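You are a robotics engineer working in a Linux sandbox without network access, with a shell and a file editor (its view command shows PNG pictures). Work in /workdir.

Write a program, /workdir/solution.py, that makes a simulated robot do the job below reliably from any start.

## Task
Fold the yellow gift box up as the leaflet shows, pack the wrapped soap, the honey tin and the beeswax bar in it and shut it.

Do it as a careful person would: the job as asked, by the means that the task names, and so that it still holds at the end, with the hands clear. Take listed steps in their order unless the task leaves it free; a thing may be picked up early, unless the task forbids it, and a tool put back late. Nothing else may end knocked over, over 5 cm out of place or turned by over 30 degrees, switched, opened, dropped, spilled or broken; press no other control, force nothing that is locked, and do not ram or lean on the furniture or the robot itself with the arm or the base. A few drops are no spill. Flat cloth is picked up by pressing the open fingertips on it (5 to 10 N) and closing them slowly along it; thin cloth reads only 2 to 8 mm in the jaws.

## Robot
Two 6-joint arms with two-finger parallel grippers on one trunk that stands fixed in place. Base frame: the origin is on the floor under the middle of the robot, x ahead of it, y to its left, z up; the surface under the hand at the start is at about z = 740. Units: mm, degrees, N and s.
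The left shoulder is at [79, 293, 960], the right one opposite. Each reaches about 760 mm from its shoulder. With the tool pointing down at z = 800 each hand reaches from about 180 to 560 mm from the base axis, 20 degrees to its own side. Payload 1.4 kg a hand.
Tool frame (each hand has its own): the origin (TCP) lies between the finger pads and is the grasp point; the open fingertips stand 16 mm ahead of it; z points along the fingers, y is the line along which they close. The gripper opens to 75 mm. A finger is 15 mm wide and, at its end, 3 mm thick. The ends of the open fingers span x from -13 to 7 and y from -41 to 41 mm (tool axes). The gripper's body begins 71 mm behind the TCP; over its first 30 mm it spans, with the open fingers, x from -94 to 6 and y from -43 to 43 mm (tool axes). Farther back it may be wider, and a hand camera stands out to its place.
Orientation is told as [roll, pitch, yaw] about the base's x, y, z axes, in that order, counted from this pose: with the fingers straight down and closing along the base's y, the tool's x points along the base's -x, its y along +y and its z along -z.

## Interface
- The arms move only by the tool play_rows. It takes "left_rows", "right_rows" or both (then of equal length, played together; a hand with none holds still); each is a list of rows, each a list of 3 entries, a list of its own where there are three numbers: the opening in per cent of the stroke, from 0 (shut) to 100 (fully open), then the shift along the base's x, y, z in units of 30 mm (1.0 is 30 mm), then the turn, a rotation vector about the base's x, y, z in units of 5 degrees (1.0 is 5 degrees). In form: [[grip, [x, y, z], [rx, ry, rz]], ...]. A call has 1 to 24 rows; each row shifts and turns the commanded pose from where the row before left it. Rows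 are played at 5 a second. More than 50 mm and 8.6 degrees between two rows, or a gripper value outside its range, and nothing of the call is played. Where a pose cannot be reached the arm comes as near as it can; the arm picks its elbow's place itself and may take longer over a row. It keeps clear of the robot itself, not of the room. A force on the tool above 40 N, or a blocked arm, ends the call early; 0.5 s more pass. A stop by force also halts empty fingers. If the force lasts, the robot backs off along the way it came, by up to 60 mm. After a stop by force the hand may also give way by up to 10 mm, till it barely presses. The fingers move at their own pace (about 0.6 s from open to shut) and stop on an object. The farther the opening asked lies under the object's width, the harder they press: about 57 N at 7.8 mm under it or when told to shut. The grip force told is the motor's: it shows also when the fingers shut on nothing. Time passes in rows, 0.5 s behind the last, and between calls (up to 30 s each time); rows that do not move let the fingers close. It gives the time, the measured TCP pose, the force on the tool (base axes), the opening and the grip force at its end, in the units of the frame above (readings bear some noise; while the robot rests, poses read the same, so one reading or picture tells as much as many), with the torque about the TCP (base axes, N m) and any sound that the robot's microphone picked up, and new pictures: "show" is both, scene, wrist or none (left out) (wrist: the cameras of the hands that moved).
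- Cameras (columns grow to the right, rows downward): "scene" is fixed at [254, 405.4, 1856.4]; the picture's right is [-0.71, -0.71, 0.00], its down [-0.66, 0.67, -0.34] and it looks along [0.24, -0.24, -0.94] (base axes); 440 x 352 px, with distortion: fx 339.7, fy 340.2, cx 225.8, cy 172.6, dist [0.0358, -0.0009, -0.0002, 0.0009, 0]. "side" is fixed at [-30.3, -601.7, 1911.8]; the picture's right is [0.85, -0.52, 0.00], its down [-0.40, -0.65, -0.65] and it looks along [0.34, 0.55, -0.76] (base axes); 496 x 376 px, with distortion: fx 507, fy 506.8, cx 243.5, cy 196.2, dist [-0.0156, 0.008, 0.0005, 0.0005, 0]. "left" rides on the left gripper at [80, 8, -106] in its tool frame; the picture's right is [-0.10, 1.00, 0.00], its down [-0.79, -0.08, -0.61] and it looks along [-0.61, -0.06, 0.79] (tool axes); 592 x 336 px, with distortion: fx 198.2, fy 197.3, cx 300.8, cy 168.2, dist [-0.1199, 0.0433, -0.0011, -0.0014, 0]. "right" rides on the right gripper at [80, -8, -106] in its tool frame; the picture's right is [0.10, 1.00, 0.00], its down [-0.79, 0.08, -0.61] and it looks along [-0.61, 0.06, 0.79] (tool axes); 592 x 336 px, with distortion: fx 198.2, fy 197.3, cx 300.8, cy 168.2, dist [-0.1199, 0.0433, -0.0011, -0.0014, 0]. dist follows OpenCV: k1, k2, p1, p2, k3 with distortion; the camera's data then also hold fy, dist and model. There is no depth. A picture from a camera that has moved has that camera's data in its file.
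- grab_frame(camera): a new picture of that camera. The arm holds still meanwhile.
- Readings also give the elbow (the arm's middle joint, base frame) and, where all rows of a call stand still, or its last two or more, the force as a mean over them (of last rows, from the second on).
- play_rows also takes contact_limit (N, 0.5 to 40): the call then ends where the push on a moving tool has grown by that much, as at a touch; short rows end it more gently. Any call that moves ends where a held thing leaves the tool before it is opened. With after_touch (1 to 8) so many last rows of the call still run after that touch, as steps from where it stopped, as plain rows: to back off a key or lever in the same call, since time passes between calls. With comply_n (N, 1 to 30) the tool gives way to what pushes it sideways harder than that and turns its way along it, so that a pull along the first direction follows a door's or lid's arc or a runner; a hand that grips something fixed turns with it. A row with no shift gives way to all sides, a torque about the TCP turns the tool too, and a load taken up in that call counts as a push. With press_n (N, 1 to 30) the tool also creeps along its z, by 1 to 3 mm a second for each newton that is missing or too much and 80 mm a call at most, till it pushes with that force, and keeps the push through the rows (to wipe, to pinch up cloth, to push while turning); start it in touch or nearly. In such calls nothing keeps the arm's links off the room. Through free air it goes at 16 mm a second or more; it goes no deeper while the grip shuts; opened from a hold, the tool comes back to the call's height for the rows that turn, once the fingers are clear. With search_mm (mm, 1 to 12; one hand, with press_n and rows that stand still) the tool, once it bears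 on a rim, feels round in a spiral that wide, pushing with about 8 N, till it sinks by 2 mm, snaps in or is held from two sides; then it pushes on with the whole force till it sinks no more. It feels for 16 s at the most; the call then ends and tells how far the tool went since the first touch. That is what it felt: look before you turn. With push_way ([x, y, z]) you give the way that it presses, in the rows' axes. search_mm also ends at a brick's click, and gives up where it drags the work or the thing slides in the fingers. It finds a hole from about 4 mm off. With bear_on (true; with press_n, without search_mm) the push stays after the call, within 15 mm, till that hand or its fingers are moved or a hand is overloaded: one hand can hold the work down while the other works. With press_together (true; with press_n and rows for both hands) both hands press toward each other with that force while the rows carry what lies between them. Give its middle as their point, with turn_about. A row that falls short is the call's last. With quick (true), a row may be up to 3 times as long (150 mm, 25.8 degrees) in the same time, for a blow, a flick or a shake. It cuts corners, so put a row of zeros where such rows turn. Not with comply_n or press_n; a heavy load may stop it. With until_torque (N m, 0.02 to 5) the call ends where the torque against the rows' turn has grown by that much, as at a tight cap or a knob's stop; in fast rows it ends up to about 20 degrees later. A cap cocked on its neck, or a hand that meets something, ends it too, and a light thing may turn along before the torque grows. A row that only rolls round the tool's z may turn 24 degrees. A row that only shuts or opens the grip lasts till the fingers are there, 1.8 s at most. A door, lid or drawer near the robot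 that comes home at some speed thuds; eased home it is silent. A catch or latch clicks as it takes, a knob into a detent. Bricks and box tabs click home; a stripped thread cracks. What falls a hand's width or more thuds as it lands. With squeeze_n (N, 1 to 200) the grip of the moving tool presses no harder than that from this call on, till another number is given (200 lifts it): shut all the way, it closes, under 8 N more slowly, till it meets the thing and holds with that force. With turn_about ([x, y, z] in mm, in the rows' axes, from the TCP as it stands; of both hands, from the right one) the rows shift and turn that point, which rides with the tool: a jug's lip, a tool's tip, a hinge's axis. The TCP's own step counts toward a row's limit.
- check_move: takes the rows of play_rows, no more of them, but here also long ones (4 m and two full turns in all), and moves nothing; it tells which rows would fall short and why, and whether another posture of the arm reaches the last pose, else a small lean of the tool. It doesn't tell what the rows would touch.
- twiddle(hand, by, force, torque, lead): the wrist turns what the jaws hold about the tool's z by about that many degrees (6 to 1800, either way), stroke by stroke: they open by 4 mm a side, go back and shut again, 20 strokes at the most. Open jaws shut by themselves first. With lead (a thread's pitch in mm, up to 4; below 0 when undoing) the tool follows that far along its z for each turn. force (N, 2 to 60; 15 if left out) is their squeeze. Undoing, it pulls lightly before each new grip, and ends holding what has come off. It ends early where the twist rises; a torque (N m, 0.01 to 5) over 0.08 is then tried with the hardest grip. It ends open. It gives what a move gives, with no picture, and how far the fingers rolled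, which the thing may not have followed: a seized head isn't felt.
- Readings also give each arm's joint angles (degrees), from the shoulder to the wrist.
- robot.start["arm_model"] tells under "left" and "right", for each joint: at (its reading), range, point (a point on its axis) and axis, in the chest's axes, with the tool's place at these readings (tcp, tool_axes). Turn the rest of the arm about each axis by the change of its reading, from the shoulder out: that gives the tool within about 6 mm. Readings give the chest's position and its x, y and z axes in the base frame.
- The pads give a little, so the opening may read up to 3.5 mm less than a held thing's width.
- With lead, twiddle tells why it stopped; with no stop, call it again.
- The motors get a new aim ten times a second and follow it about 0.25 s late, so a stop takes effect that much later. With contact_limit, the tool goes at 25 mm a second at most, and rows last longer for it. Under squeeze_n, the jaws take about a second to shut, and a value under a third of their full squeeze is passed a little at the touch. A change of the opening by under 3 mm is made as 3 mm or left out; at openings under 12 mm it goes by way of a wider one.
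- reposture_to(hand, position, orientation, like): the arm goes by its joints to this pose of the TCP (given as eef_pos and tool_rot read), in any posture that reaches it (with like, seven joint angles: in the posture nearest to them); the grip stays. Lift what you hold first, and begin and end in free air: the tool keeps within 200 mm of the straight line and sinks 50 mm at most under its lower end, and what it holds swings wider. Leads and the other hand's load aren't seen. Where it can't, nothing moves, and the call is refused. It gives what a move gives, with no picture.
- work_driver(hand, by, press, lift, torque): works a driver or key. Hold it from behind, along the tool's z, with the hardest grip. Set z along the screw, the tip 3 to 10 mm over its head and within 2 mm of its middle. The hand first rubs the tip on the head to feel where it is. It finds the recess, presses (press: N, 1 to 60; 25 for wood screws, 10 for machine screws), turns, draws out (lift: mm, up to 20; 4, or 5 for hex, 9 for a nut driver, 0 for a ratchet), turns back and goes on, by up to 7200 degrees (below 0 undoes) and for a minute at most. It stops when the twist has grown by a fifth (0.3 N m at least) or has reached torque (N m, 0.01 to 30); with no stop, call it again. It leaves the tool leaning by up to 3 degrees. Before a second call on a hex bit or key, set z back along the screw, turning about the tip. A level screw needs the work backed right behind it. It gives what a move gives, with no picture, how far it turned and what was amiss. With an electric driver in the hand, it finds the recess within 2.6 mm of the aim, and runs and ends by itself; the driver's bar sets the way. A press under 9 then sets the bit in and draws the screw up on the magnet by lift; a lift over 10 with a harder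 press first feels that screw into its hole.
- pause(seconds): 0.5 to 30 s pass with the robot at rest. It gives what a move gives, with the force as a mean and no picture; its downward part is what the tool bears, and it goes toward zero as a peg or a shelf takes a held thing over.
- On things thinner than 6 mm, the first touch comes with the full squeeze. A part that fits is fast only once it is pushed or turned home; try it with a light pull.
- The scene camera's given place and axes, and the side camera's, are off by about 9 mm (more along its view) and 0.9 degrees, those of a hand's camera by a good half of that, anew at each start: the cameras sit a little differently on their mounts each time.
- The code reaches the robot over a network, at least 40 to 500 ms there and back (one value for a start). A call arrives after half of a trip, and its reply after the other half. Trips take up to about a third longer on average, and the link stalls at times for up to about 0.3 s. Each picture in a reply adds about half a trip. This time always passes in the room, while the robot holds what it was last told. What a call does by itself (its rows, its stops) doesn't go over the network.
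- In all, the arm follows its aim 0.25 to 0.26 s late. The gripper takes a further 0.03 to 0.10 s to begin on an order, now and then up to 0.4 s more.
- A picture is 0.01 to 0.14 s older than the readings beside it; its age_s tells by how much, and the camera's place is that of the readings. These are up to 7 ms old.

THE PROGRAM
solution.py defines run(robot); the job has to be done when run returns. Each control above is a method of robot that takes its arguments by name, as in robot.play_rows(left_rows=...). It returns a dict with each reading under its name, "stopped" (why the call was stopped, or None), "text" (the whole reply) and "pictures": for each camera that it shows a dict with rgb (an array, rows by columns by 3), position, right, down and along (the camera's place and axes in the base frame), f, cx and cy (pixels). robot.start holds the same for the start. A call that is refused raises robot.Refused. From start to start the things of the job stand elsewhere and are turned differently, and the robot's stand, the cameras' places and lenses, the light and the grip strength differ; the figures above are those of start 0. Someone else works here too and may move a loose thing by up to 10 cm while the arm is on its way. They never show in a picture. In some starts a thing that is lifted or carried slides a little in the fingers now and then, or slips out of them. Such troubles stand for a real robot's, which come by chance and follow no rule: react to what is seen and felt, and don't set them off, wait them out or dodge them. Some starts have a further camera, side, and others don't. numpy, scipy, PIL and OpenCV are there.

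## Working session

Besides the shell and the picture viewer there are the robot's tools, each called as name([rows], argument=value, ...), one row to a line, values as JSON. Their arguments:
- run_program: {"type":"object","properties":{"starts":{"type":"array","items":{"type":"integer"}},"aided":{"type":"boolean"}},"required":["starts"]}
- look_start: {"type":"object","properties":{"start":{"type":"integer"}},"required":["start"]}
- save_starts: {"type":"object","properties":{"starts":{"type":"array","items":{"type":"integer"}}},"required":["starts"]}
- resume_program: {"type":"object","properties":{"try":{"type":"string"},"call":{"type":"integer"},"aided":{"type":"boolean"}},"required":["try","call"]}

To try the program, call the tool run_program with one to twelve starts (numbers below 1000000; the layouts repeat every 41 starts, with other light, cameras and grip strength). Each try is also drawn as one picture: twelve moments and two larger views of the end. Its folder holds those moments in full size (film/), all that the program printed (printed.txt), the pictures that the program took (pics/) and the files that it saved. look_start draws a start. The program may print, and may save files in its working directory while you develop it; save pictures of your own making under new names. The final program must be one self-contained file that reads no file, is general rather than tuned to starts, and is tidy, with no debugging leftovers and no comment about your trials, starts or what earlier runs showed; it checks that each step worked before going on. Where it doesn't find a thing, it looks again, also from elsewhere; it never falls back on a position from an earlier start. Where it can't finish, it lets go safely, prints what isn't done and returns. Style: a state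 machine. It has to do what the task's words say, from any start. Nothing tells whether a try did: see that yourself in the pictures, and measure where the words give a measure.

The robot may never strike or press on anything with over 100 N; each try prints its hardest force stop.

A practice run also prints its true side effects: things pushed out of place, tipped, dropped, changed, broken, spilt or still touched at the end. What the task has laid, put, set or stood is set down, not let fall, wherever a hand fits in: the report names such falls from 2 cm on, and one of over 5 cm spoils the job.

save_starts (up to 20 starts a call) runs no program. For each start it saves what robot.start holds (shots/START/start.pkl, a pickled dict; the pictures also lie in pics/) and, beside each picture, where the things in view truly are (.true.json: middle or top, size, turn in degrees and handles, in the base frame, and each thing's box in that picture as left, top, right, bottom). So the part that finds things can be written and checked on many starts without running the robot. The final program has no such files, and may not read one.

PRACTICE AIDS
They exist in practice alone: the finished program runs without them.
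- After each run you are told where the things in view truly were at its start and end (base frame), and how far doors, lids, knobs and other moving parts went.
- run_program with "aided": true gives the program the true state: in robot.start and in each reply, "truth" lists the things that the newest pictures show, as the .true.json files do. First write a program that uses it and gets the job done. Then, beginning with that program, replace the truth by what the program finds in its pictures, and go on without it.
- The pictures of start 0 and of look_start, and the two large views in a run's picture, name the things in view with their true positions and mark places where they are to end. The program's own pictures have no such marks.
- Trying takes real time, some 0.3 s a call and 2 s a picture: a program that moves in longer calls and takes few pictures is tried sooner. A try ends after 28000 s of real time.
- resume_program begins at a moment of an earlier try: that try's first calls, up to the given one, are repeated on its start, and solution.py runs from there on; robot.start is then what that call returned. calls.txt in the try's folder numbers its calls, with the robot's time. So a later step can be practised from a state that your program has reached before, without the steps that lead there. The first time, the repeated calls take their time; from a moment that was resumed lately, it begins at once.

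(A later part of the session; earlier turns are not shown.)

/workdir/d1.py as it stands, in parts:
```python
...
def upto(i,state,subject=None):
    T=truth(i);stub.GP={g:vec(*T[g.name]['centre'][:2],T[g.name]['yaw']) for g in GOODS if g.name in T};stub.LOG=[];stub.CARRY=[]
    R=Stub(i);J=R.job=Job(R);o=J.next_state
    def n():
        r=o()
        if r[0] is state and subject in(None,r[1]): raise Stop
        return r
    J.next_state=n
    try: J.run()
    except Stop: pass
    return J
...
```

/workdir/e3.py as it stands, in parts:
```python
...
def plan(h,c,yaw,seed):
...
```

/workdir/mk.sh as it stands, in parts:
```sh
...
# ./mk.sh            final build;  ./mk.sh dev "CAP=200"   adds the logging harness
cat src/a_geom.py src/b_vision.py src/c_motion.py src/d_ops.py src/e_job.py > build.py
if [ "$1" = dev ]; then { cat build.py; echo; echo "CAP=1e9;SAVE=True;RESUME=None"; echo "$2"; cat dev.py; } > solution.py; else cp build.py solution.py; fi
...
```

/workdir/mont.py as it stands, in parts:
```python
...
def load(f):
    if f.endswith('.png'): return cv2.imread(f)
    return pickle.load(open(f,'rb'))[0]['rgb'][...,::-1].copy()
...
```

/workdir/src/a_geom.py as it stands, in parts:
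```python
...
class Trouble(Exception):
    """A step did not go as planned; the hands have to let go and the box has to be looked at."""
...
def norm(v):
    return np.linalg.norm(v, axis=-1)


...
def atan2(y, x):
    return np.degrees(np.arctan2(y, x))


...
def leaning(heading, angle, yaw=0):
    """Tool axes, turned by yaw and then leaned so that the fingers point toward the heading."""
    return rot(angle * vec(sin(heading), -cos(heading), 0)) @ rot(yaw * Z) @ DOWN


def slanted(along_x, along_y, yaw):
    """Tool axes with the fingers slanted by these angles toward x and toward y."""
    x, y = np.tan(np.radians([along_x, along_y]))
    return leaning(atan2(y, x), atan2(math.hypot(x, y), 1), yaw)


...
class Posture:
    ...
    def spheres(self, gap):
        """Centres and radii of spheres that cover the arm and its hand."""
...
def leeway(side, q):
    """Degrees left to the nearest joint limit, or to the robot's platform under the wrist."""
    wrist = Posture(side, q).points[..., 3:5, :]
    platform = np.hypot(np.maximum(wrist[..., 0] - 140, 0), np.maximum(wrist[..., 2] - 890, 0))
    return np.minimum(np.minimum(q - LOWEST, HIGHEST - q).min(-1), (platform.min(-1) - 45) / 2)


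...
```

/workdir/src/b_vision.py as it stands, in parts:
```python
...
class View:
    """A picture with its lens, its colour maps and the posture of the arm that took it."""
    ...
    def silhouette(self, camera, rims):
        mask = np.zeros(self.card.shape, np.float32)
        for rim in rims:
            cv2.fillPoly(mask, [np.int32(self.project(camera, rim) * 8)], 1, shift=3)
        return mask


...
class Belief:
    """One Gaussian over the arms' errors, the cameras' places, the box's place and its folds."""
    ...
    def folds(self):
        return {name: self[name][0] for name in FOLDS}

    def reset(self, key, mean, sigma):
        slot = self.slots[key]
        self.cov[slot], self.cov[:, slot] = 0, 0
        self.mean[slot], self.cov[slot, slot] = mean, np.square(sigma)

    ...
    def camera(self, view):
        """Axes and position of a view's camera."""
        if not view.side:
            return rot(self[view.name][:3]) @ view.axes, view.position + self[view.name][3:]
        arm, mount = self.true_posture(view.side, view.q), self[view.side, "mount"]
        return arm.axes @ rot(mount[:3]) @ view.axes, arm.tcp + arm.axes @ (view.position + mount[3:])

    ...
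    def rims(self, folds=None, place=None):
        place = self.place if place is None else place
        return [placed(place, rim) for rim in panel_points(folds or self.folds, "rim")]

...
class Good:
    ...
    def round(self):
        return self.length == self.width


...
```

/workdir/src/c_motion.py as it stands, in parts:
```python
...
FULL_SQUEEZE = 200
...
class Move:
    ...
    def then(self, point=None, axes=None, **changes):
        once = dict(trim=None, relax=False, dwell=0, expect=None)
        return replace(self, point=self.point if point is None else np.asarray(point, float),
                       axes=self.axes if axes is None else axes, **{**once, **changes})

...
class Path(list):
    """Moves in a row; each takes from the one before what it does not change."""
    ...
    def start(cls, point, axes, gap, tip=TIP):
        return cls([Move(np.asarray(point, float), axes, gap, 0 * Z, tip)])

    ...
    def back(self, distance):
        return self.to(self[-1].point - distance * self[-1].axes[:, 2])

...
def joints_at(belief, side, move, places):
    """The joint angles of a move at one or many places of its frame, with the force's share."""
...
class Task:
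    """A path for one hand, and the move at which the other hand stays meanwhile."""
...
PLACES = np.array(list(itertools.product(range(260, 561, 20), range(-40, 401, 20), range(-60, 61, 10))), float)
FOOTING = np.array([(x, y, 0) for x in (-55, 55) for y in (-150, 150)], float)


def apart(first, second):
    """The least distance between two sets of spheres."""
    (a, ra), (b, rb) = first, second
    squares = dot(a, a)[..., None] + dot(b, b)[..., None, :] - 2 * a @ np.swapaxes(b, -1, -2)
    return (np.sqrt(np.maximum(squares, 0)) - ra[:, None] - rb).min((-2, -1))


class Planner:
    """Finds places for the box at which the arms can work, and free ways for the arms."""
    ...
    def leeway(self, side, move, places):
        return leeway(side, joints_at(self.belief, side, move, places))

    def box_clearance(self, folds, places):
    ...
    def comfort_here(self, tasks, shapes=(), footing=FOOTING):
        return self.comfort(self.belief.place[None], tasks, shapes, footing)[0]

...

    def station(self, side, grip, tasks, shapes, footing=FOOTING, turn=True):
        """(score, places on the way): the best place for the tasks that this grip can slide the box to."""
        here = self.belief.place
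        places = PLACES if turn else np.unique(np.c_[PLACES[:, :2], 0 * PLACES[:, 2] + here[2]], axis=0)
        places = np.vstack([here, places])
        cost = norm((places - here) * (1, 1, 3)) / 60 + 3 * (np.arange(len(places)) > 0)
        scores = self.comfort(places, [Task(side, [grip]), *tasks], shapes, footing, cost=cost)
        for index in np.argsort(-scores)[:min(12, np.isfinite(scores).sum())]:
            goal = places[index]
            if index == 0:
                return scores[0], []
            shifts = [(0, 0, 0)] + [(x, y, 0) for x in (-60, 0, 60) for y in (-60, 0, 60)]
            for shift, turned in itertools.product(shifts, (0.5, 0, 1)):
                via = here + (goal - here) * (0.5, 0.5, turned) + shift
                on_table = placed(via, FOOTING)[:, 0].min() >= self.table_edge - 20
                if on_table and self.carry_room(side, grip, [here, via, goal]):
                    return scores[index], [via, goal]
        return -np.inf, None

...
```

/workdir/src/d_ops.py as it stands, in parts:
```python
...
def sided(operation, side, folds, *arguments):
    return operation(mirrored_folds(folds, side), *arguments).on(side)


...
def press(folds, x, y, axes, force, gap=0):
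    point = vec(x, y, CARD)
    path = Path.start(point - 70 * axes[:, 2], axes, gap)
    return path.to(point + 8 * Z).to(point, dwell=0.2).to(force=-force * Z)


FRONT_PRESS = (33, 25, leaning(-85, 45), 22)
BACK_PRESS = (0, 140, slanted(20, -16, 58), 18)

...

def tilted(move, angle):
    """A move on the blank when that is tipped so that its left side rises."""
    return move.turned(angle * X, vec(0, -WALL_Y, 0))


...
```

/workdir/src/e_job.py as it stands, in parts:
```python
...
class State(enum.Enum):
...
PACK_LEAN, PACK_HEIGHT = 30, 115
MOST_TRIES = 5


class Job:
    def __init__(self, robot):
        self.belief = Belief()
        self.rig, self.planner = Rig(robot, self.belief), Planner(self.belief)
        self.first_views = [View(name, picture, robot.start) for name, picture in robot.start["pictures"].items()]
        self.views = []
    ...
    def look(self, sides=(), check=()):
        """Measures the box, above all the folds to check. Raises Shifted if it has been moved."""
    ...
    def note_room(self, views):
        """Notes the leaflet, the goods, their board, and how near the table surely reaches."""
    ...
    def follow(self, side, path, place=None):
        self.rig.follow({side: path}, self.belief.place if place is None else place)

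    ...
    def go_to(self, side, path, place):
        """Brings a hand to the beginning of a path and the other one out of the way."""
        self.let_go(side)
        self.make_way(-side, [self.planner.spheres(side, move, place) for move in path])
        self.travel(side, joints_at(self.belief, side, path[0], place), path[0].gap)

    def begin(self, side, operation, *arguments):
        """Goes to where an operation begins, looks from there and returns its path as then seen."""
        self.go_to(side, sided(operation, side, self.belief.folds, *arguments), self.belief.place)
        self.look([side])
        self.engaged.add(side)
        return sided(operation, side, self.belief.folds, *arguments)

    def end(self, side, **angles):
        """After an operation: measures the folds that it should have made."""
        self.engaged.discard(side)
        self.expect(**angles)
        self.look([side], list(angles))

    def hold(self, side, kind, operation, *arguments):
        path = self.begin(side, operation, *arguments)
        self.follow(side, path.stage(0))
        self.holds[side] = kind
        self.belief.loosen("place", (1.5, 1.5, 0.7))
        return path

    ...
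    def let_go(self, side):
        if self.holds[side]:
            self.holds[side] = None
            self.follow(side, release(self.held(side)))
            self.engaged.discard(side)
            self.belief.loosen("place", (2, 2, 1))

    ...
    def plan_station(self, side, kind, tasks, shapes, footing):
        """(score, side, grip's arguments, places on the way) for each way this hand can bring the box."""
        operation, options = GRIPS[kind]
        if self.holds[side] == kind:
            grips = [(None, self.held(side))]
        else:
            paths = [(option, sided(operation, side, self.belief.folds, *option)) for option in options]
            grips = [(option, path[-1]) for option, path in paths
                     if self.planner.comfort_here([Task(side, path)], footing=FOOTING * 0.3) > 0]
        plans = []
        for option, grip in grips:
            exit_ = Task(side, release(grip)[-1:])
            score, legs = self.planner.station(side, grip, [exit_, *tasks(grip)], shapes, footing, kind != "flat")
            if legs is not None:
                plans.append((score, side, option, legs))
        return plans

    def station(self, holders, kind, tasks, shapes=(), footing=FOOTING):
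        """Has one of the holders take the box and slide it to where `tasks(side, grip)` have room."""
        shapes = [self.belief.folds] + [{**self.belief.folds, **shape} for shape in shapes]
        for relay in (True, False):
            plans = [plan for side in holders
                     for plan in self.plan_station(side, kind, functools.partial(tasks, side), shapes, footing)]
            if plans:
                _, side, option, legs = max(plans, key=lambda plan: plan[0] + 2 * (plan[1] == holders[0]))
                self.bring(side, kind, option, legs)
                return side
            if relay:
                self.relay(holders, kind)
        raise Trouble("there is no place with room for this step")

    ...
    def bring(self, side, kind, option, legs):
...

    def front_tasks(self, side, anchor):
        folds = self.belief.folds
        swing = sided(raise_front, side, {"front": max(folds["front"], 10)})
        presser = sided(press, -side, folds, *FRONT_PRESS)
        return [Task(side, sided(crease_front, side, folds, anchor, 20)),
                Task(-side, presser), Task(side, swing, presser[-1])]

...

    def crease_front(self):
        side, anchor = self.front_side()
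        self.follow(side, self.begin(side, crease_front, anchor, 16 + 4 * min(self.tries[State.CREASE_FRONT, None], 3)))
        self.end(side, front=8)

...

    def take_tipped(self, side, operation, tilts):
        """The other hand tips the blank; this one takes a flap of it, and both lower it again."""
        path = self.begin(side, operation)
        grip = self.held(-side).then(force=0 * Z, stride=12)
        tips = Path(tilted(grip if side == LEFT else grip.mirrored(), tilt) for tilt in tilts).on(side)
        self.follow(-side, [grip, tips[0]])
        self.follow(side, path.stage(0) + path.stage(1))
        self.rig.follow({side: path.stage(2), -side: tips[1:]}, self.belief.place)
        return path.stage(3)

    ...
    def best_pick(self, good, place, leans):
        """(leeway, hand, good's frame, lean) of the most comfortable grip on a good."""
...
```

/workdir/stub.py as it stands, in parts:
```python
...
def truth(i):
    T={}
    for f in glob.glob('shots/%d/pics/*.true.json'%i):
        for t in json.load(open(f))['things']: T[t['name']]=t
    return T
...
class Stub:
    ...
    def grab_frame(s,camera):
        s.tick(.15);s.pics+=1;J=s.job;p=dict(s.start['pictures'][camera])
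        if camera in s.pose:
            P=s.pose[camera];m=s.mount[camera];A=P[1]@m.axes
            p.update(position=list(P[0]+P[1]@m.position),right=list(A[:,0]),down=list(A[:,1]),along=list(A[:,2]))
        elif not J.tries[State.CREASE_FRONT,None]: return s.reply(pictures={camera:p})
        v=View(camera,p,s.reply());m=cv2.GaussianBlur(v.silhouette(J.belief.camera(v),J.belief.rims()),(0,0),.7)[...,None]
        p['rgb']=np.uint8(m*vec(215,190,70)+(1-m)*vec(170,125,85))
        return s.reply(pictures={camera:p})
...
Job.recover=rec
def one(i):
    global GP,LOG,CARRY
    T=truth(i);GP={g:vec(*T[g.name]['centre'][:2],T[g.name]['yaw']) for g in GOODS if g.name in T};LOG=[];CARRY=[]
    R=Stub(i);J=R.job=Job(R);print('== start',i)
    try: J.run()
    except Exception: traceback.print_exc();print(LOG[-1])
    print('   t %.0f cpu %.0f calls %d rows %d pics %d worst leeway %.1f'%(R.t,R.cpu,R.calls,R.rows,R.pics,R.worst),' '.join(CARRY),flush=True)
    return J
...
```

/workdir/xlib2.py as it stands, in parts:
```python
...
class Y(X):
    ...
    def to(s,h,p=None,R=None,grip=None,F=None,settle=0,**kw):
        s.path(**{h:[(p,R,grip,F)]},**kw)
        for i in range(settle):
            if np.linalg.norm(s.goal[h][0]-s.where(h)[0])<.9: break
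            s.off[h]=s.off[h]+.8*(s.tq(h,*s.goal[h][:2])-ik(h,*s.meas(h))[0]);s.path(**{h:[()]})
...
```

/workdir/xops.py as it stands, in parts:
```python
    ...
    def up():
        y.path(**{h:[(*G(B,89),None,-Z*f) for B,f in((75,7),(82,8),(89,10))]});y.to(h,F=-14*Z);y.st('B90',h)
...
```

```bash
cd /workdir && python3 - <<'E'
import pickle
s=pickle.load(open('shots/0/start.pkl','rb'))
print([j['range'] for j in s['arm_model']['left']['joints']] if 'joints' in s['arm_model']['left'] else s['arm_model']['left'])
E
cat > d2.py <<'E'
from stub import *
L=[]
for i in range(40):
    t=truth(i)['yellow gift box'];L.append(vec(*t['centre'][:2],(t['yaw']+180)%180-90))
L=np.array(L);B=Belief();P=Planner(B)
def lee(side,path,pl=L):
    return np.min([np.minimum(P.leeway(side,m,pl),P.leeway(side,m.then(force=0*Z),pl)) for m in path],0)
def eop(anchor,y,peak,force=20):
    axes, middle = rot(-2.2 * Y) @ leaning(0, 0, -90 * anchor), vec(-94, y, CARD / 2)
    tip = vec(0, 35.5 * anchor, 16)
    foot = middle + axes @ (tip - TIP)
    path = Path.start(middle + 70 * Z, axes, STROKE).to(middle + 8 * Z, trim=1.2)
    path.to(middle, dwell=0.2).to(force=-force * Z, dwell=0.2)
    path.to(foot, tip=tip, dwell=0.2).to(gap=57, squeeze=8, dwell=1.2)
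    path.to(axes=rot(6 * Y) @ axes, stride=7).to(axes=rot(peak * Y) @ axes, stride=14, dwell=3)
    return path
if __name__=='__main__':
  for peak in (34,30):
    opts=list(itertools.product((1,-1),(1,-1),(35,-35,60,-60)))
    S=np.array([lee(sd,eop(a,y,peak).on(sd)) for sd,a,y in opts])
    print(peak,[(i,int(S[:,i].max()),opts[S[:,i].argmax()]) for i in range(40) if S[:,i].max()<6])
    S=S[[k for k,o in enumerate(opts) if o[2]==35]]
    print('  y35',[(i,int(S[:,i].max())) for i in range(40) if S[:,i].max()<6])
  print(np.c_[np.arange(40),L].round().astype(int).tolist())
E
python3 d2.py
```

```text
{'at': [19.21, 17.89, 0.0, 89.76, 72.18, 90.21, 19.21], 'range': [[-148.0, 173.0], [-88.0, 118.0], [0.0, 0.0], [2.0, 175.0], [-88.0, 88.0], [2.0, 178.0], [-118.0, 118.0]], 'point': [[60.0, 300.0, -40.9], [78.9, 293.4, 0.0], [78.9, 293.4, 0.0], [155.4, 266.7, 251.2], [393.1, 183.9, 234.1], [430.6, 170.9, 160.3], [393.4, 183.9, 124.8]], 'axis': [[0.0, 0.0, -1.0], [0.329, 0.9443, 0.0], [0.0, 0.0, 0.0], [0.329, 0.9443, 0.0], [0.329, 0.9443, 0.0], [0.9443, -0.329, 0.003], [-0.0041, -0.0025, 1.0]], 'slides': [False, False, False, False, False, False, False], 'tcp': [350.0, 184.3, -6.3], 'tool_axes': [[-1.0, 0.0, -0.0041], [0.0, 1.0, 0.0025], [0.0041, 0.0025, -1.0]]}
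34 []
  y35 [(3, 5), (19, 1)]
30 []
  y35 []
[[0, 371, 201, -10], [1, 472, 358, -40], [2, 486, 298, 13], [3, 480, 241, -42], [4, 368, 257, -15], [5, 330, 183, -23], [6, 388, 292, -11], [7, 465, 347, -10], [8, 428, 118, -15], [9, 295, 354, -8], [10, 391, 277, 32], [11, 312, 239, 2], [12, 366, 196, 8], [13, 467, 259, -51], [14, 446, 287, -17], [15, 376, 353, -17], [16, 362, 196, -6], [17, 316, 134, 25], [18, 470, 228, -19], [19, 496, 274, -28], [20, 437, 162, -16], [21, 475, 221, -4], [22, 435, 96, -3], [23, 302, 236, -25], [24, 387, 228, 6], [25, 464, 156, 32], [26, 479, 261, -30], [27, 375, 217, -3], [28, 410, 41, 3], [29, 372, 303, -16], [30, 453, 84, -2], [31, 436, 206, 7], [32, 341, 86, 28], [33, 426, 292, 6], [34, 362, 209, 3], [35, 326, 305, -20], [36, 339, 215, 3], [37, 364, 47, 0], [38, 352, 236, -13], [39, 471, 218, -12]]
```

```bash
cd /workdir && cat > d3.py <<'E'
from d2 import *
def rf(y,yaw,ay=-15,angle=10):
    def behind(angle):
        return vec(-WALL_X - 62 * cos(angle) - 5 * sin(angle), y, 2 + 62 * sin(angle) - 3 * cos(angle))
    def push(angle, force):
        axes = slanted(np.clip((110 - angle) / 2.4, 0, 25), ay, yaw)
        return dict(point=behind(angle), axes=axes, force=force * vec(sin(angle), 0, cos(angle)))
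    height = max(5, 0.5 * RIM * sin(angle));edge = -WALL_X - RIM * cos(angle)
    path = Path.start((edge - 20, y, 75), slanted(25, ay, yaw), 0).to((edge - 16, y, height), trim=1.2)
    path.to((edge + 7, y, height), force=0.8 * X, stride=12, dwell=0.4)
    path.to((edge + 11, y, height + 10), force=X + Z).to((-105, y, max(30, height + 16)))
    for step, force in ((50, 1.3), (65, 1.6), (80, 1.8), (95, 2), (110, 2.2), (125, 2.5), (135, 3),(142, 3.5), (150, 4), (155, 6)):
        path.to(**push(step, force), stride=14)
    path.to(**push(158, 11), dwell=6)
    for step in (145, 120, 100, 80): path.to(behind(step), force=0 * Z, stride=20)
    return path.to((-100, y, 110))
def ap(side,path,pm):
    o=P.spheres(-side,pm,L);return np.min([apart(P.spheres(side,m,L),o) for m in path],0)
if __name__=='__main__':
  for yaw in (70,55,40,90,-80,-110,-130):
    for sd in (1,-1):
        p=rf(35,yaw).on(sd);l=lee(sd,p);print('push',sd,yaw,''.join('#' if a>6 else '+' if a>1 else '.' for a in l))
  for pr in [(33,25,-85,45),(33,25,-85,55),(33,25,-85,62),(33,25,-60,55),(33,25,-60,62),(33,60,-85,45),(33,60,-85,55),(33,60,-60,55),(33,60,-60,62)]:
   for yaw in (0,90,-90,180):
    for sd in (-1,):
        p=press({},pr[0],pr[1],leaning(pr[2],pr[3],yaw),22).on(sd);l=lee(sd,p);print('press',sd,'%-22s'%(pr,),'%4d'%yaw,''.join('#' if a>6 else '+' if a>1 else '.' for a in l),ap(-sd,rf(35,70).on(-sd),p[-1]).min().round(),ap(-sd,rf(35,-110).on(-sd),p[-1]).min().round(),(P.spheres(sd,p[-1],L[0])[0][:,2]-P.spheres(sd,p[-1],L[0])[1])[14:-12].min().round()-740)
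E
python3 d3.py
```

```text
push 1 70 +.###+###....###..#####...#..##+.#.....#
push -1 70 ................................#.......
push 1 55 #.#######....###..#####...#+####.#.+..+#
push -1 55 ............+....+....+.....#.#.#.......
push 1 40 #.#+#####....###..#+###+.##+####.#.+.+##
push -1 40 ............#....#....#....+#.#.#.+..+..
push 1 90 .+##+.###....###..####+...#..#++.#.....#
push -1 90 ................................+.......
push 1 -80 ..#.+...#.#.......#.###..#..#.##.+.....#
push -1 -80 ........#.............#.....#.#.........
push 1 -110 ..#.....#...........+##..#....##........
push -1 -110 ........#.............#.......#.........
push 1 -130 ......................+..#....#+........
push -1 -130 ....................+.+.......#.........
press -1 (33, 25, -85, 45)         0 #..####.##.####.#####.###.#####.#.###### 57.0 26.0 28.0
press -1 (33, 25, -85, 45)        90 .................#..............#....... 14.0 -5.0 -10.0
press -1 (33, 25, -85, 45)       -90 #..####.##.###..###.#+###.#######.###### 12.0 -24.0 16.0
press -1 (33, 25, -85, 45)       180 #..####..#.+.###+.##+.....#..#.....#..#+ 42.0 24.0 23.0
press -1 (33, 25, -85, 55)         0 #..####.##.##############.#######.###### 58.0 38.0 13.0
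press -1 (33, 25, -85, 55)        90 .................+..............#....... 38.0 20.0 -32.0
press -1 (33, 25, -85, 55)       -90 #..####.##.##############.#######.###### 27.0 -4.0 -10.0
press -1 (33, 25, -85, 55)       180 #..##+#.+#.+.###+.###.....#+.#.....#..#+ 54.0 41.0 6.0
press -1 (33, 25, -85, 62)         0 ##.####.##.##############.#######.###### 56.0 47.0 1.0
press -1 (33, 25, -85, 62)        90 ................................#....... 55.0 36.0 -47.0
press -1 (33, 25, -85, 62)       -90 #..####.##.##############.############## 40.0 10.0 -29.0
press -1 (33, 25, -85, 62)       180 #..##.##+#.#.####.###.....#+.#......+.## 54.0 52.0 -6.0
press -1 (33, 25, -60, 55)         0 #..####.##.############.#+############## 53.0 32.0 13.0
press -1 (33, 25, -60, 55)        90 .........................#......#....... 25.0 5.0 -32.0
press -1 (33, 25, -60, 55)       -90 #..##+#.#+###.#.#######.################ 17.0 -17.0 -6.0
press -1 (33, 25, -60, 55)       180 #..#+.#.+..+..##+.##+.....#..#.........+ 48.0 31.0 -17.0
press -1 (33, 25, -60, 62)         0 #..##.#.##.############.###########+#### 57.0 43.0 -4.0
press -1 (33, 25, -60, 62)        90 .........................#......+....... 43.0 23.0 -47.0
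press -1 (33, 25, -60, 62)       -90 #..##.#.#.#############.###########.#### 28.0 -4.0 -25.0
press -1 (33, 25, -60, 62)       180 ...#..#++....+#...##+.....#............+ 56.0 44.0 -31.0
press -1 (33, 60, -85, 45)         0 ##.####.##.##############.#######.###### 80.0 51.0 28.0
press -1 (33, 60, -85, 45)        90 .................#..........+...#....... 44.0 26.0 -10.0
press -1 (33, 60, -85, 45)       -90 #..####.##.##############.#######.###### 35.0 7.0 16.0
press -1 (33, 60, -85, 45)       180 +..##+##.#...###..##+.....#..#.....#..#. 54.0 54.0 23.0
press -1 (33, 60, -85, 55)         0 ##.####.##.##############.#######.###### 84.0 64.0 13.0
press -1 (33, 60, -85, 55)        90 .................#..........+...#....... 68.0 50.0 -32.0
press -1 (33, 60, -85, 55)       -90 ##.####.##.############+#.############## 51.0 28.0 -10.0
press -1 (33, 60, -85, 55)       180 ##.##.##.#.+.###+.##+.....#..#.....+..#+ 72.0 70.0 6.0
press -1 (33, 60, -60, 55)         0 ##.#######.############.#.############## 70.0 61.0 13.0
press -1 (33, 60, -60, 55)        90 ..........+......+.......#......#....... 51.0 38.0 -32.0
press -1 (33, 60, -60, 55)       -90 #..##.#.#+#############.###########+#### 37.0 15.0 -6.0
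press -1 (33, 60, -60, 55)       180 +..#..#+.....##++.##+.....#..+.......... 47.0 61.0 -17.0
press -1 (33, 60, -60, 62)         0 ##.##.#################.###########+#### 82.0 73.0 -4.0
press -1 (33, 60, -60, 62)        90 .........................#......#....... 68.0 55.0 -47.0
press -1 (33, 60, -60, 62)       -90 #.###.###.#############.###########.#### 35.0 28.0 -25.0
press -1 (33, 60, -60, 62)       180 ...#..++.....+#...##+.....#............. 57.0 73.0 -31.0
```

```bash
cd /workdir && python3 - <<'E'
s=open('src/d_ops.py').read()
a=s.index('def crease_front');b=s.index('def tilted')
s=s[:a]+'''def crease_front(folds, peak, anchor, y, force=20):
    """One fingertip stands on the crease, the other takes the free edge and rolls it up."""
    axes, middle = rot(-2.2 * Y) @ leaning(0, 0, -90 * anchor), vec(-94, y, CARD / 2)
    tip = vec(0, 35.5 * anchor, 16)
    foot = middle + axes @ (tip - TIP)
    path = Path.start(middle + 70 * Z, axes, STROKE).to(middle + 8 * Z, trim=1.2)
    path.to(middle, dwell=0.2).to(force=-force * Z, dwell=0.2)
    path.to(foot, tip=tip, dwell=0.2).to(gap=57, squeeze=8, dwell=1.2)
    path.to(axes=rot(6 * Y) @ axes, stride=7).to(axes=rot(peak * Y) @ axes, stride=14, dwell=3)
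    path.to(gap=STROKE, squeeze=FULL_SQUEEZE, stride=22, dwell=0.4).to(force=0 * Z)
    return path.to(foot + vec(0, 0, 25), rot((peak - 6) * Y) @ axes).to(foot + vec(0, 0, 85), rot(10 * Y) @ axes)


def raise_front(folds, slant, yaw):
    """The shut fingers lift the front wall's edge and push the wall right over."""
    def behind(angle):
        return vec(-WALL_X - 62 * cos(angle) - 5 * sin(angle), 35, 2 + 62 * sin(angle) - 3 * cos(angle))

    def push(angle, force):
        axes = slanted(np.clip((110 - angle) / 2.4, 0, slant), -15, yaw)
        return dict(point=behind(angle), axes=axes, force=force * vec(sin(angle), 0, cos(angle)))

    angle = folds["front"]
    height, edge = max(5, RIM * sin(angle) - 9), -WALL_X - RIM * cos(angle)
    path = Path.start((edge - 20, 35, height + 70), push(0, 0)["axes"], 0).to((edge - 16, 35, height), trim=1.2)
    if angle < 35:
        path.to((edge + 7, 35, height), force=0.8 * X, stride=12, dwell=0.4)
        path.to((edge + 11, 35, height + 10), force=X + Z).to((-105, 35, max(30, height + 16)))
    for step, force in ((50, 1.3), (65, 1.6), (80, 1.8), (95, 2), (110, 2.2), (125, 2.5), (135, 3),
                        (142, 3.5), (150, 4), (155, 6)):
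        if step > angle:
            path.to(**push(step, force), stride=14)
    path.to(**push(158, 11), dwell=6)
    for step in (145, 120, 100, 80):
        path.to(behind(step), force=0 * Z, stride=20)
    return path.to((-100, 35, 110))


'''+s[b:]
s=s.replace('''FRONT_PRESS = (33, 25, leaning(-85, 45), 22)
''','''FRONT_PRESSES = [(33, y, leaning(heading, lean), 22)
                 for y, heading, lean in ((25, -85, 45), (70, -85, 45), (75, -65, 54))]
''')
open('src/d_ops.py','w').write(s)

s=open('src/e_job.py').read()
a=s.index('    def front_tasks');b=s.index('    def take_tipped')
s=s[:a]+'''    def first_with_room(self, ways, footing=FOOTING):
        """Of (way, tasks) in the order of liking, the first with ample room here, or the best, or None."""
        best = (-np.inf, None)
        for way, tasks in ways:
            best = max(best, (self.planner.comfort_here(tasks, footing=footing), way), key=lambda pair: pair[0])
            if best[0] > AMPLE:
                break
        return best[1]

    def crease_ways(self):
        for peak, side, y, anchor in itertools.product((52, 43, 34), HAND, (35, -35), (1, -1)):
            yield (side, peak, anchor, y), [Task(side, sided(crease_front, side, {}, peak, anchor, y))]

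    def raise_ways(self, angle):
        slants = (25, 16, 7)[:1 + (angle > 13) + (angle > 19)]
        for spot, slant, yaw, side in itertools.product(FRONT_PRESSES, slants, (70, 45), HAND):
            presser, swing = sided(press, -side, {}, *spot), sided(raise_front, side, {"front": angle}, slant, yaw)
            yield (side, slant, yaw, spot), [Task(-side, presser, swing[0]), Task(side, swing, presser[-1])]

    def drag_blank(self, angle):
        """Slides the blank under the fingertips to where there is room for the front wall."""
        tasks = [Task(LEFT, crease_front({}, 34, 1, 35)), *next(self.raise_ways(angle))[1]]
        plans = [plan for side in HAND for plan in
                 self.plan_station(side, "flat", lambda grip: tasks, [self.belief.folds], FLAT_FOOTING)]
        if not plans:
            raise Trouble("there is no place with room for the front wall")
        _, side, option, legs = max(plans, key=lambda plan: plan[0])
        self.bring(side, "flat", option, legs)
        self.let_go(side)
        self.look([side], ["front"])

    def crease_front(self):
        way = self.first_with_room(self.crease_ways(), FLAT_FOOTING)
        if not way or not self.first_with_room(self.raise_ways(rest_after(way[1]))):
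            return self.drag_blank(10)
        side, *way = way
        force = 16 + 4 * min(self.tries[State.CREASE_FRONT, None], 3)
        self.follow(side, self.begin(side, crease_front, *way, force))
        self.end(side, front=rest_after(way[0]))

    def raise_front(self):
        way = self.first_with_room(self.raise_ways(self.belief.folds["front"]))
        if not way:
            return self.drag_blank(self.belief.folds["front"])
        side, *way, spot = way
        self.go_to(side, sided(raise_front, side, self.belief.folds, *way), self.belief.place)
        self.hold(-side, "press", press, *spot)
        self.follow(side, self.begin(side, raise_front, *way))
        self.let_go(-side)
        self.end(side, front=87)

'''+s[b:]
s=s.replace('''MOST_TRIES = 5
''','''MOST_TRIES = 5
AMPLE = 12


def rest_after(peak):
    """The angle to which a crease springs back."""
    return 0.68 * peak - 12
''')
s=s.replace('''self.planner.station(side, grip, [exit_, *tasks(grip)], shapes, footing, kind != "flat")''','''self.planner.station(side, grip, [exit_, *tasks(grip)], shapes, footing)''')
open('src/e_job.py','w').write(s)

s=open('src/c_motion.py').read()
s=s.replace('''footing=FOOTING, turn=True):''','''footing=FOOTING):''')
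s=s.replace('''        places = PLACES if turn else np.unique(np.c_[PLACES[:, :2], 0 * PLACES[:, 2] + here[2]], axis=0)
        places = np.vstack([here, places])
''','''        places = np.vstack([here, PLACES])
''')
s=s.replace('''for y in (-150, 150)], float)
''','''for y in (-150, 150)], float)
FLAT_FOOTING = np.vstack([FOOTING, [(-135, -50, 0), (-135, 50, 0)]])
''')
s=s.replace('''        return leeway(side, joints_at(self.belief, side, move, places))
''','''        moves = (move, move.then(force=0 * Z))[:1 + (norm(move.force) > 4)]
        return np.min([leeway(side, joints_at(self.belief, side, move, places)) for move in moves], 0)
''')
open('src/c_motion.py','w').write(s)
s=open('stub.py').read()
s=s.replace("cv2.GaussianBlur(v.silhouette(J.belief.camera(v),J.belief.rims()),(0,0),.7)","cv2.GaussianBlur(np.maximum(*[v.silhouette(J.belief.camera(v),[r+k*1.0*np.cross(r[1]-r[0],r[len(r)//2]-r[0])/norm(np.cross(r[1]-r[0],r[len(r)//2]-r[0])+1e-9) for r in J.belief.rims()]) for k in(1,-1)]),(0,0),.7)")
s=s.replace("def one(i):","""def _fit(self,views):
    ok=_F(self,views)
    if getattr(self,'frozen',0): self.mean=keep[0]
    return ok
_F=Belief.fit;keep=[0]
def fit(self,views):
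    keep[0]=self.mean.copy();return _fit(self,views)
Belief.fit=fit
_sw=Belief.sweep
def sweep(self,views,name,*a):
    m=self[name];_sw(self,views,name,*a);self.reset(name,m,4)
Belief.sweep=sweep
_sv=Job.survey
def sv(self):
    _sv(self);t=self.T['yellow gift box'];B=self.belief;B.frozen=1
    B.reset('place',vec(*t['centre'][:2],(t['yaw']+180)%180-90),1)
    for n in FOLDS: B.reset(n,0,.4)
    v=View('scene',self.rig.robot.start['pictures']['scene'],self.rig.robot.start);_F(B,[v]);self.note_room([v,View('side',self.rig.robot.start['pictures']['side'],self.rig.robot.start)])
Job.survey=sv
def one(i):""").replace("R=Stub(i);J=R.job=Job(R);","R=Stub(i);J=R.job=Job(R);J.T=T;")
open('stub.py','w').write(s)
s=open('d1.py').read().replace("J=R.job=Job(R);","J=R.job=Job(R);J.T=T;")
open('d1.py','w').write(s)
E
cat > all.sh <<'E'
#!/bin/bash
(timeout 570 python3 stub.py $(seq 0 19) > /tmp/s1.txt 2>&1 & timeout 570 python3 stub.py $(seq 20 39) > /tmp/s2.txt 2>&1; wait)
cat /tmp/s1.txt /tmp/s2.txt | grep -v "The box is folded" | cut -c1-150 | uniq | tr '\n' ' ' | sed 's/== start/\n/g; s/calls [0-9]* rows [0-9]* pics [0-9]* worst leeway//g; s/Side walls latched[^=]*degrees\.//'
E
chmod +x all.sh; ./all.sh
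```

```text
 0    t 659 cpu 14  3.1 lfr lfr rfr rfr lwa lwa rwa 
 1    t 677 cpu 15  3.8 lfl lfr lfr lfr rfr rfr lwa lwa rwa 
 2    t 689 cpu 13  3.8 lfl lfr lfr lfr rfr rfr lwa lwa rwa 
 3 Not done: packing (wrapped soap) keeps failing.     t 529 cpu 10  0.1 lfr lfr lfr rfr lwa 
 27    t 657 cpu 11  3.4 lfr lfr rfr rfr lwa lwa rwa 
 28 Not done: packing (wrapped soap) keeps failing. Side walls latched: 2 of 2. Goods not packed: wrapped soap, beeswax bar, honey tin. Lid at -8 of 90 de    t 465 cpu 9  3.8 lfr lfr rfr rfr lwa 
 29    t 660 cpu 12  3.8 lfr lfr rfr rfr lwa lwa rwa 
 30    t 657 cpu 11  3.8 lfr lfr rfr lwa lwa rwa 
 31    t 667 cpu 12  3.8 lfr lfr lfr rfr rfr lwa lwa rwa 
 32    t 665 cpu 13  3.8 lfr lfr rfr rfr lwa lwa rwa 
 33    t 667 cpu 14  3.8 lfr lfr lfr rfr rfr lwa lwa rwa 
 34    t 661 cpu 14  3.8 lfr lfr rfr rfr lwa lwa rwa 
 35    t 657 cpu 14  3.8 lfr lfr rfr rfr lwa lwa rwa 
 36    t 663 cpu 14  3.8 lfr lfr rfr rfr lwa lwa rwa 
 37 Trouble in packing: the right hand cannot reach that far Trouble in withdrawing: the right hand cannot reach that far Trouble in packing: the right hand cannot reach that far Trouble in withdrawing: the right hand cannot reach that far Trouble in packing: the right hand cannot reach that far Trouble in withdrawing: the right hand cannot reach that far Trouble in packing: the right hand cannot reach that far Trouble in withdrawing: the right hand cannot reach that far Trouble in packing: the right hand cannot reach that far Trouble in withdrawing: the right hand cannot reach that far Not done: packing (wrapped soap) keeps failing. Side walls latched: 2 of 2. Goods not packed: wrapped soap, beeswax bar, honey tin. Lid at -8 of 90 de    t 518 cpu 13  0.1 lfr lfr rfr rfr lwa 
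 38 Not done: packing (wrapped soap) keeps failing. Side walls latched: 2 of 2. Goods not packed: wrapped soap, beeswax bar, honey tin. Lid at -8 of 90 de    t 460 cpu 10  4.1 lfr lfr rfr rfr rwa 
 39 Not done: packing (wrapped soap) keeps failing. Side walls latched: 2 of 2. Goods not packed: wrapped soap, beeswax bar, honey tin. Lid at -8 of 90 de    t 465 cpu 10  3.8 lfr lfr lfr rfr lwa 
```

```bash
cd /workdir && cat > all.sh <<'E'
#!/bin/bash
[ "$1" = show ] || (timeout 570 python3 stub.py $(seq 0 19) > /tmp/s1.txt 2>&1 & timeout 570 python3 stub.py $(seq 20 39) > /tmp/s2.txt 2>&1; wait)
cat /tmp/s1.txt /tmp/s2.txt | python3 -c "
import sys,re
ok=[]
for b in sys.stdin.read().split('== start ')[1:]:
    L=b.splitlines();m=re.search(r't (\d+) cpu (\d+).*leeway (\S+)(.*)',L[-1]);u=list(dict.fromkeys(l[:90] for l in L[1:-1] if 'is folded' not in l))
    if u or not m: print(L[0],u,L[-1][-40:])
    else: ok.append('%s:%s/%d'%(L[0],m[1],len(m[4].split())))
print(' '.join(ok))"
E
./all.sh show; cat > d4.py <<'E'
from d1 import *
for i in (3,12,26,28,37,38,39):
    J=upto(i,State.PACK)
    for g in GOODS:
        p=stub.GP.get(g)
        if p is None: print(i,g.name,'unknown');continue
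        a=J.best_pick(g,p,[30]);b=J.best_pick(g,p,(0,15,45,55,62))
        print(i,g.name,p,'| %.0f %d %.0f %d'%(a[0],a[1],a[2][2],a[3]),'| %.0f %d %.0f %d'%(b[0],b[1],b[2][2],b[3]),g in J.spots)
E
python3 d4.py
```

```text
3 ['Not done: packing (wrapped soap) keeps failing. Side walls latched: 2 of 2. Goods not pack'] worst leeway 0.1 lfr lfr lfr rfr rfr lwa
7 ['Trouble in measuring the arms against the blank: there is no room to look at the blank', 'Not done: measuring the arms against the blank (right) keeps failing. Side walls latched: '] ls 47 rows 110 pics 14 worst leeway 3.8 
12 ['Not done: packing (wrapped soap) keeps failing. Side walls latched: 2 of 2. Goods not pack'] 128 worst leeway 3.8 lfr lfr rfr rfr lwa
16 ['Trouble in rolling a side wall in: there is no place with room for this step', 'Not done: rolling a side wall in (right) keeps failing. Side walls latched: 0 of 2. Goods '] 48 pics 117 worst leeway 3.8 lfr lfr rfr
21 ['Not done: packing (wrapped soap) keeps failing. Side walls latched: 2 of 2. Goods not pack'] 128 worst leeway 0.1 lfr lfr lfr rfr lwa
26 ['Trouble in packing: the right hand cannot reach that far', 'Trouble in withdrawing: the right hand cannot reach that far', 'Not done: packing (beeswax bar) keeps failing. Side walls latched: 2 of 2. Goods not packe'] 135 worst leeway 0.1 lfr lfr lfr rfr lwa
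28 ['Not done: packing (wrapped soap) keeps failing. Side walls latched: 2 of 2. Goods not pack'] 128 worst leeway 3.8 lfr lfr rfr rfr lwa
37 ['Trouble in packing: the right hand cannot reach that far', 'Trouble in withdrawing: the right hand cannot reach that far', 'Not done: packing (wrapped soap) keeps failing. Side walls latched: 2 of 2. Goods not pack'] 132 worst leeway 0.1 lfr lfr rfr rfr lwa
38 ['Not done: packing (wrapped soap) keeps failing. Side walls latched: 2 of 2. Goods not pack'] 128 worst leeway 4.1 lfr lfr rfr rfr rwa
39 ['Not done: packing (wrapped soap) keeps failing. Side walls latched: 2 of 2. Goods not pack'] 128 worst leeway 3.8 lfr lfr lfr rfr lwa
0:659/7 1:677/9 2:689/9 4:662/8 5:654/7 6:663/8 8:658/7 9:660/8 10:679/9 11:669/8 13:658/7 14:661/8 15:654/8 17:670/7 18:661/7 19:664/7 20:681/6 22:667/7 23:649/6 24:651/7 25:677/8 27:657/7 29:660/7 30:657/6 31:667/8 32:665/7 33:667/8 34:661/7 35:657/7 36:663/7
3 wrapped soap [ 699. -164. -101.] | -12 1 79 30 | -12 1 79 15 True
3 beeswax bar [ 612. -151.  -94.] | -12 -1 86 30 | 3 -1 86 62 True
3 honey tin [ 523. -138.  -98.] | 15 -1 -68 30 | 15 -1 -53 62 True
12 wrapped soap [ 643. -233. -116.] | -12 1 64 30 | 15 -1 64 62 True
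12 beeswax bar [ 562. -199. -109.] | 15 -1 71 30 | 15 -1 71 62 True
12 honey tin [ 479. -163. -113.] | 15 -1 -68 30 | 15 -1 -53 62 True
26 wrapped soap [ 532. -159.  106.] | 13 -1 106 30 | 15 -1 106 15 True
26 beeswax bar [ 615. -131.  113.] | -12 -1 113 30 | -12 -1 293 62 True
26 honey tin [ 701. -102.  109.] | -12 1 214 30 | 7 -1 394 62 True
28 wrapped soap [ 648. -253.  -58.] | -12 -1 -58 30 | 15 -1 -58 62 True
28 beeswax bar [ 575. -303.  -51.] | 15 -1 -51 30 | 15 -1 -51 62 True
28 honey tin [ 502. -355.  -55.] | 15 -1 -55 30 | 15 -1 -55 62 True
37 wrapped soap [ 628. -242.  -73.] | -12 -1 107 30 | -12 -1 107 15 True
37 beeswax bar [ 545. -272.  -66.] | 15 -1 -66 30 | 15 -1 -66 62 True
37 honey tin [ 461. -302.  -70.] | 15 -1 -70 30 | 15 -1 -70 62 True
38 wrapped soap [ 624. -131. -109.] | -12 1 71 30 | 15 -1 71 62 True
38 beeswax bar [ 539. -107. -102.] | 15 -1 78 30 | 15 -1 78 62 True
38 honey tin [ 453.  -82. -106.] | 15 -1 -61 30 | 15 -1 -46 62 True
39 wrapped soap [ 655. -211.  155.] | -12 -1 335 30 | 15 -1 335 62 True
39 beeswax bar [ 689. -130.  162.] | -12 -1 342 30 | 15 -1 342 62 True
39 honey tin [723. -47. 158.] | -12 -1 488 30 | 15 -1 383 62 True
```

```bash
cd /workdir && cat > d5.py <<'E'
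from stub import *
B=Belief();P=Planner(B)
def gp(underside,lean,flip):
    return underside + vec(min(14 * sin(lean) / cos(lean), 20), 0, 3.5 + 7 * sin(lean)), leaning(0, lean, flip)
out=[]
for i in range(40):
    T=truth(i)
    for g in GOODS:
        if g.name not in T: print('missing',i,g.name);continue
        t=T[g.name];pl=vec(*t['centre'][:2],t['yaw']);r=norm(pl[:2]-(60,-300));az=atan2(pl[1]+300,pl[0]-60)
        res=None
        opts=[(30,0,0,0)]+sorted(itertools.product((0,15,30,40,50),(0,180),(0,10,-10,20,-20),(0,-22)),key=lambda o:abs(o[2])+abs(o[3])/2+o[0]/10)+[(55,0,s,-25) for s in(0,10,-10,20,-20)]
        for lean,flip,skew,off in opts:
            pt,ax=gp(vec(off*(not g.round),0,8),lean,flip);fr=pl+np.outer(np.arange(0,360,15 if g.round else 180)+skew,Z)
            path=Path.start(pt+40*Z,ax,60).to(pt)
            sc=np.min([P.leeway(RIGHT,m,fr) for m in path],0)
            if sc.max()>3: res=(lean,flip,skew,off,int(sc.max()));break
        if not res or res[:4]!=(30,0,0,0): print(i,g.name[-4:],'r %.0f delta %.0f'%(r,(pl[2]-az+90)%180-90),res)
E
python3 d5.py
```

```text
3 soap r 653 delta 67 (55, 0, -20, -25, 14)
3  bar r 572 delta 71 (40, 180, 0, 0, 4)
7  bar r 615 delta 59 (40, 180, 0, 0, 3)
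7  tin r 692 delta 59 (55, 0, 0, -25, 15)
12 soap r 587 delta 57 (30, 180, 0, 0, 3)
21 soap r 728 delta -83 None
21  bar r 641 delta -75 None
26  bar r 580 delta -84 (30, 180, 20, 0, 12)
26  tin r 671 delta -88 (50, 0, 0, 0, 21)
28 soap r 590 delta -63 (30, 180, 0, 0, 7)
37 soap r 571 delta -79 (30, 180, 10, 0, 7)
38 soap r 589 delta 54 (40, 0, 0, 0, 16)
39 soap r 602 delta -34 (40, 0, 0, 0, 30)
39  bar r 652 delta -33 (50, 0, 0, 0, 16)
39  tin r 710 delta -43 None
```

```bash
cd /workdir && ls runs/055_start0 runs/055_start0/pics | head -30; head -5 runs/055_start0/calls.txt; cat runs/055_start0/pics/$(ls runs/055_start0/pics | grep json | head -1) | head -c 600; df -h /workdir | tail -1; du -sh runs
```

```text
runs/055_start0:
calls.txt
film
film.png
p00_859.1_end_left.pkl
p00_859.1_end_scene.pkl
pics
printed.txt
solution.py
states.pkl

runs/055_start0/pics:
515_scene.json
515_scene.png
516_side.json
516_side.png
531_scene.json
531_scene.png
532_side.json
532_side.png
534_scene.json
534_scene.png
535_side.json
535_side.png
538_scene.json
538_scene.png
539_side.json
539_side.png
542_scene.json
542_scene.png
1 2.5 s play_rows
2 3.8 s play_rows
3 5.7 s play_rows
4 7.0 s play_rows
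5 8.9 s play_rows
{"position": [254.0, 405.4, 1856.4], "right": [-0.7086, -0.7056, 0.0], "down": [-0.6623, 0.6651, -0.345], "along": [0.2434, -0.2445, -0.9386], "f": 339.7, "cx": 225.8, "cy": 172.6, "fy": 340.2, "dist": [0.0358, -0.0009, -0.0002, 0.0009, 0], "model": "radial", "age_s": 0.13}/dev/vda        252G  2.1G   80G   3% /
496M	runs
```

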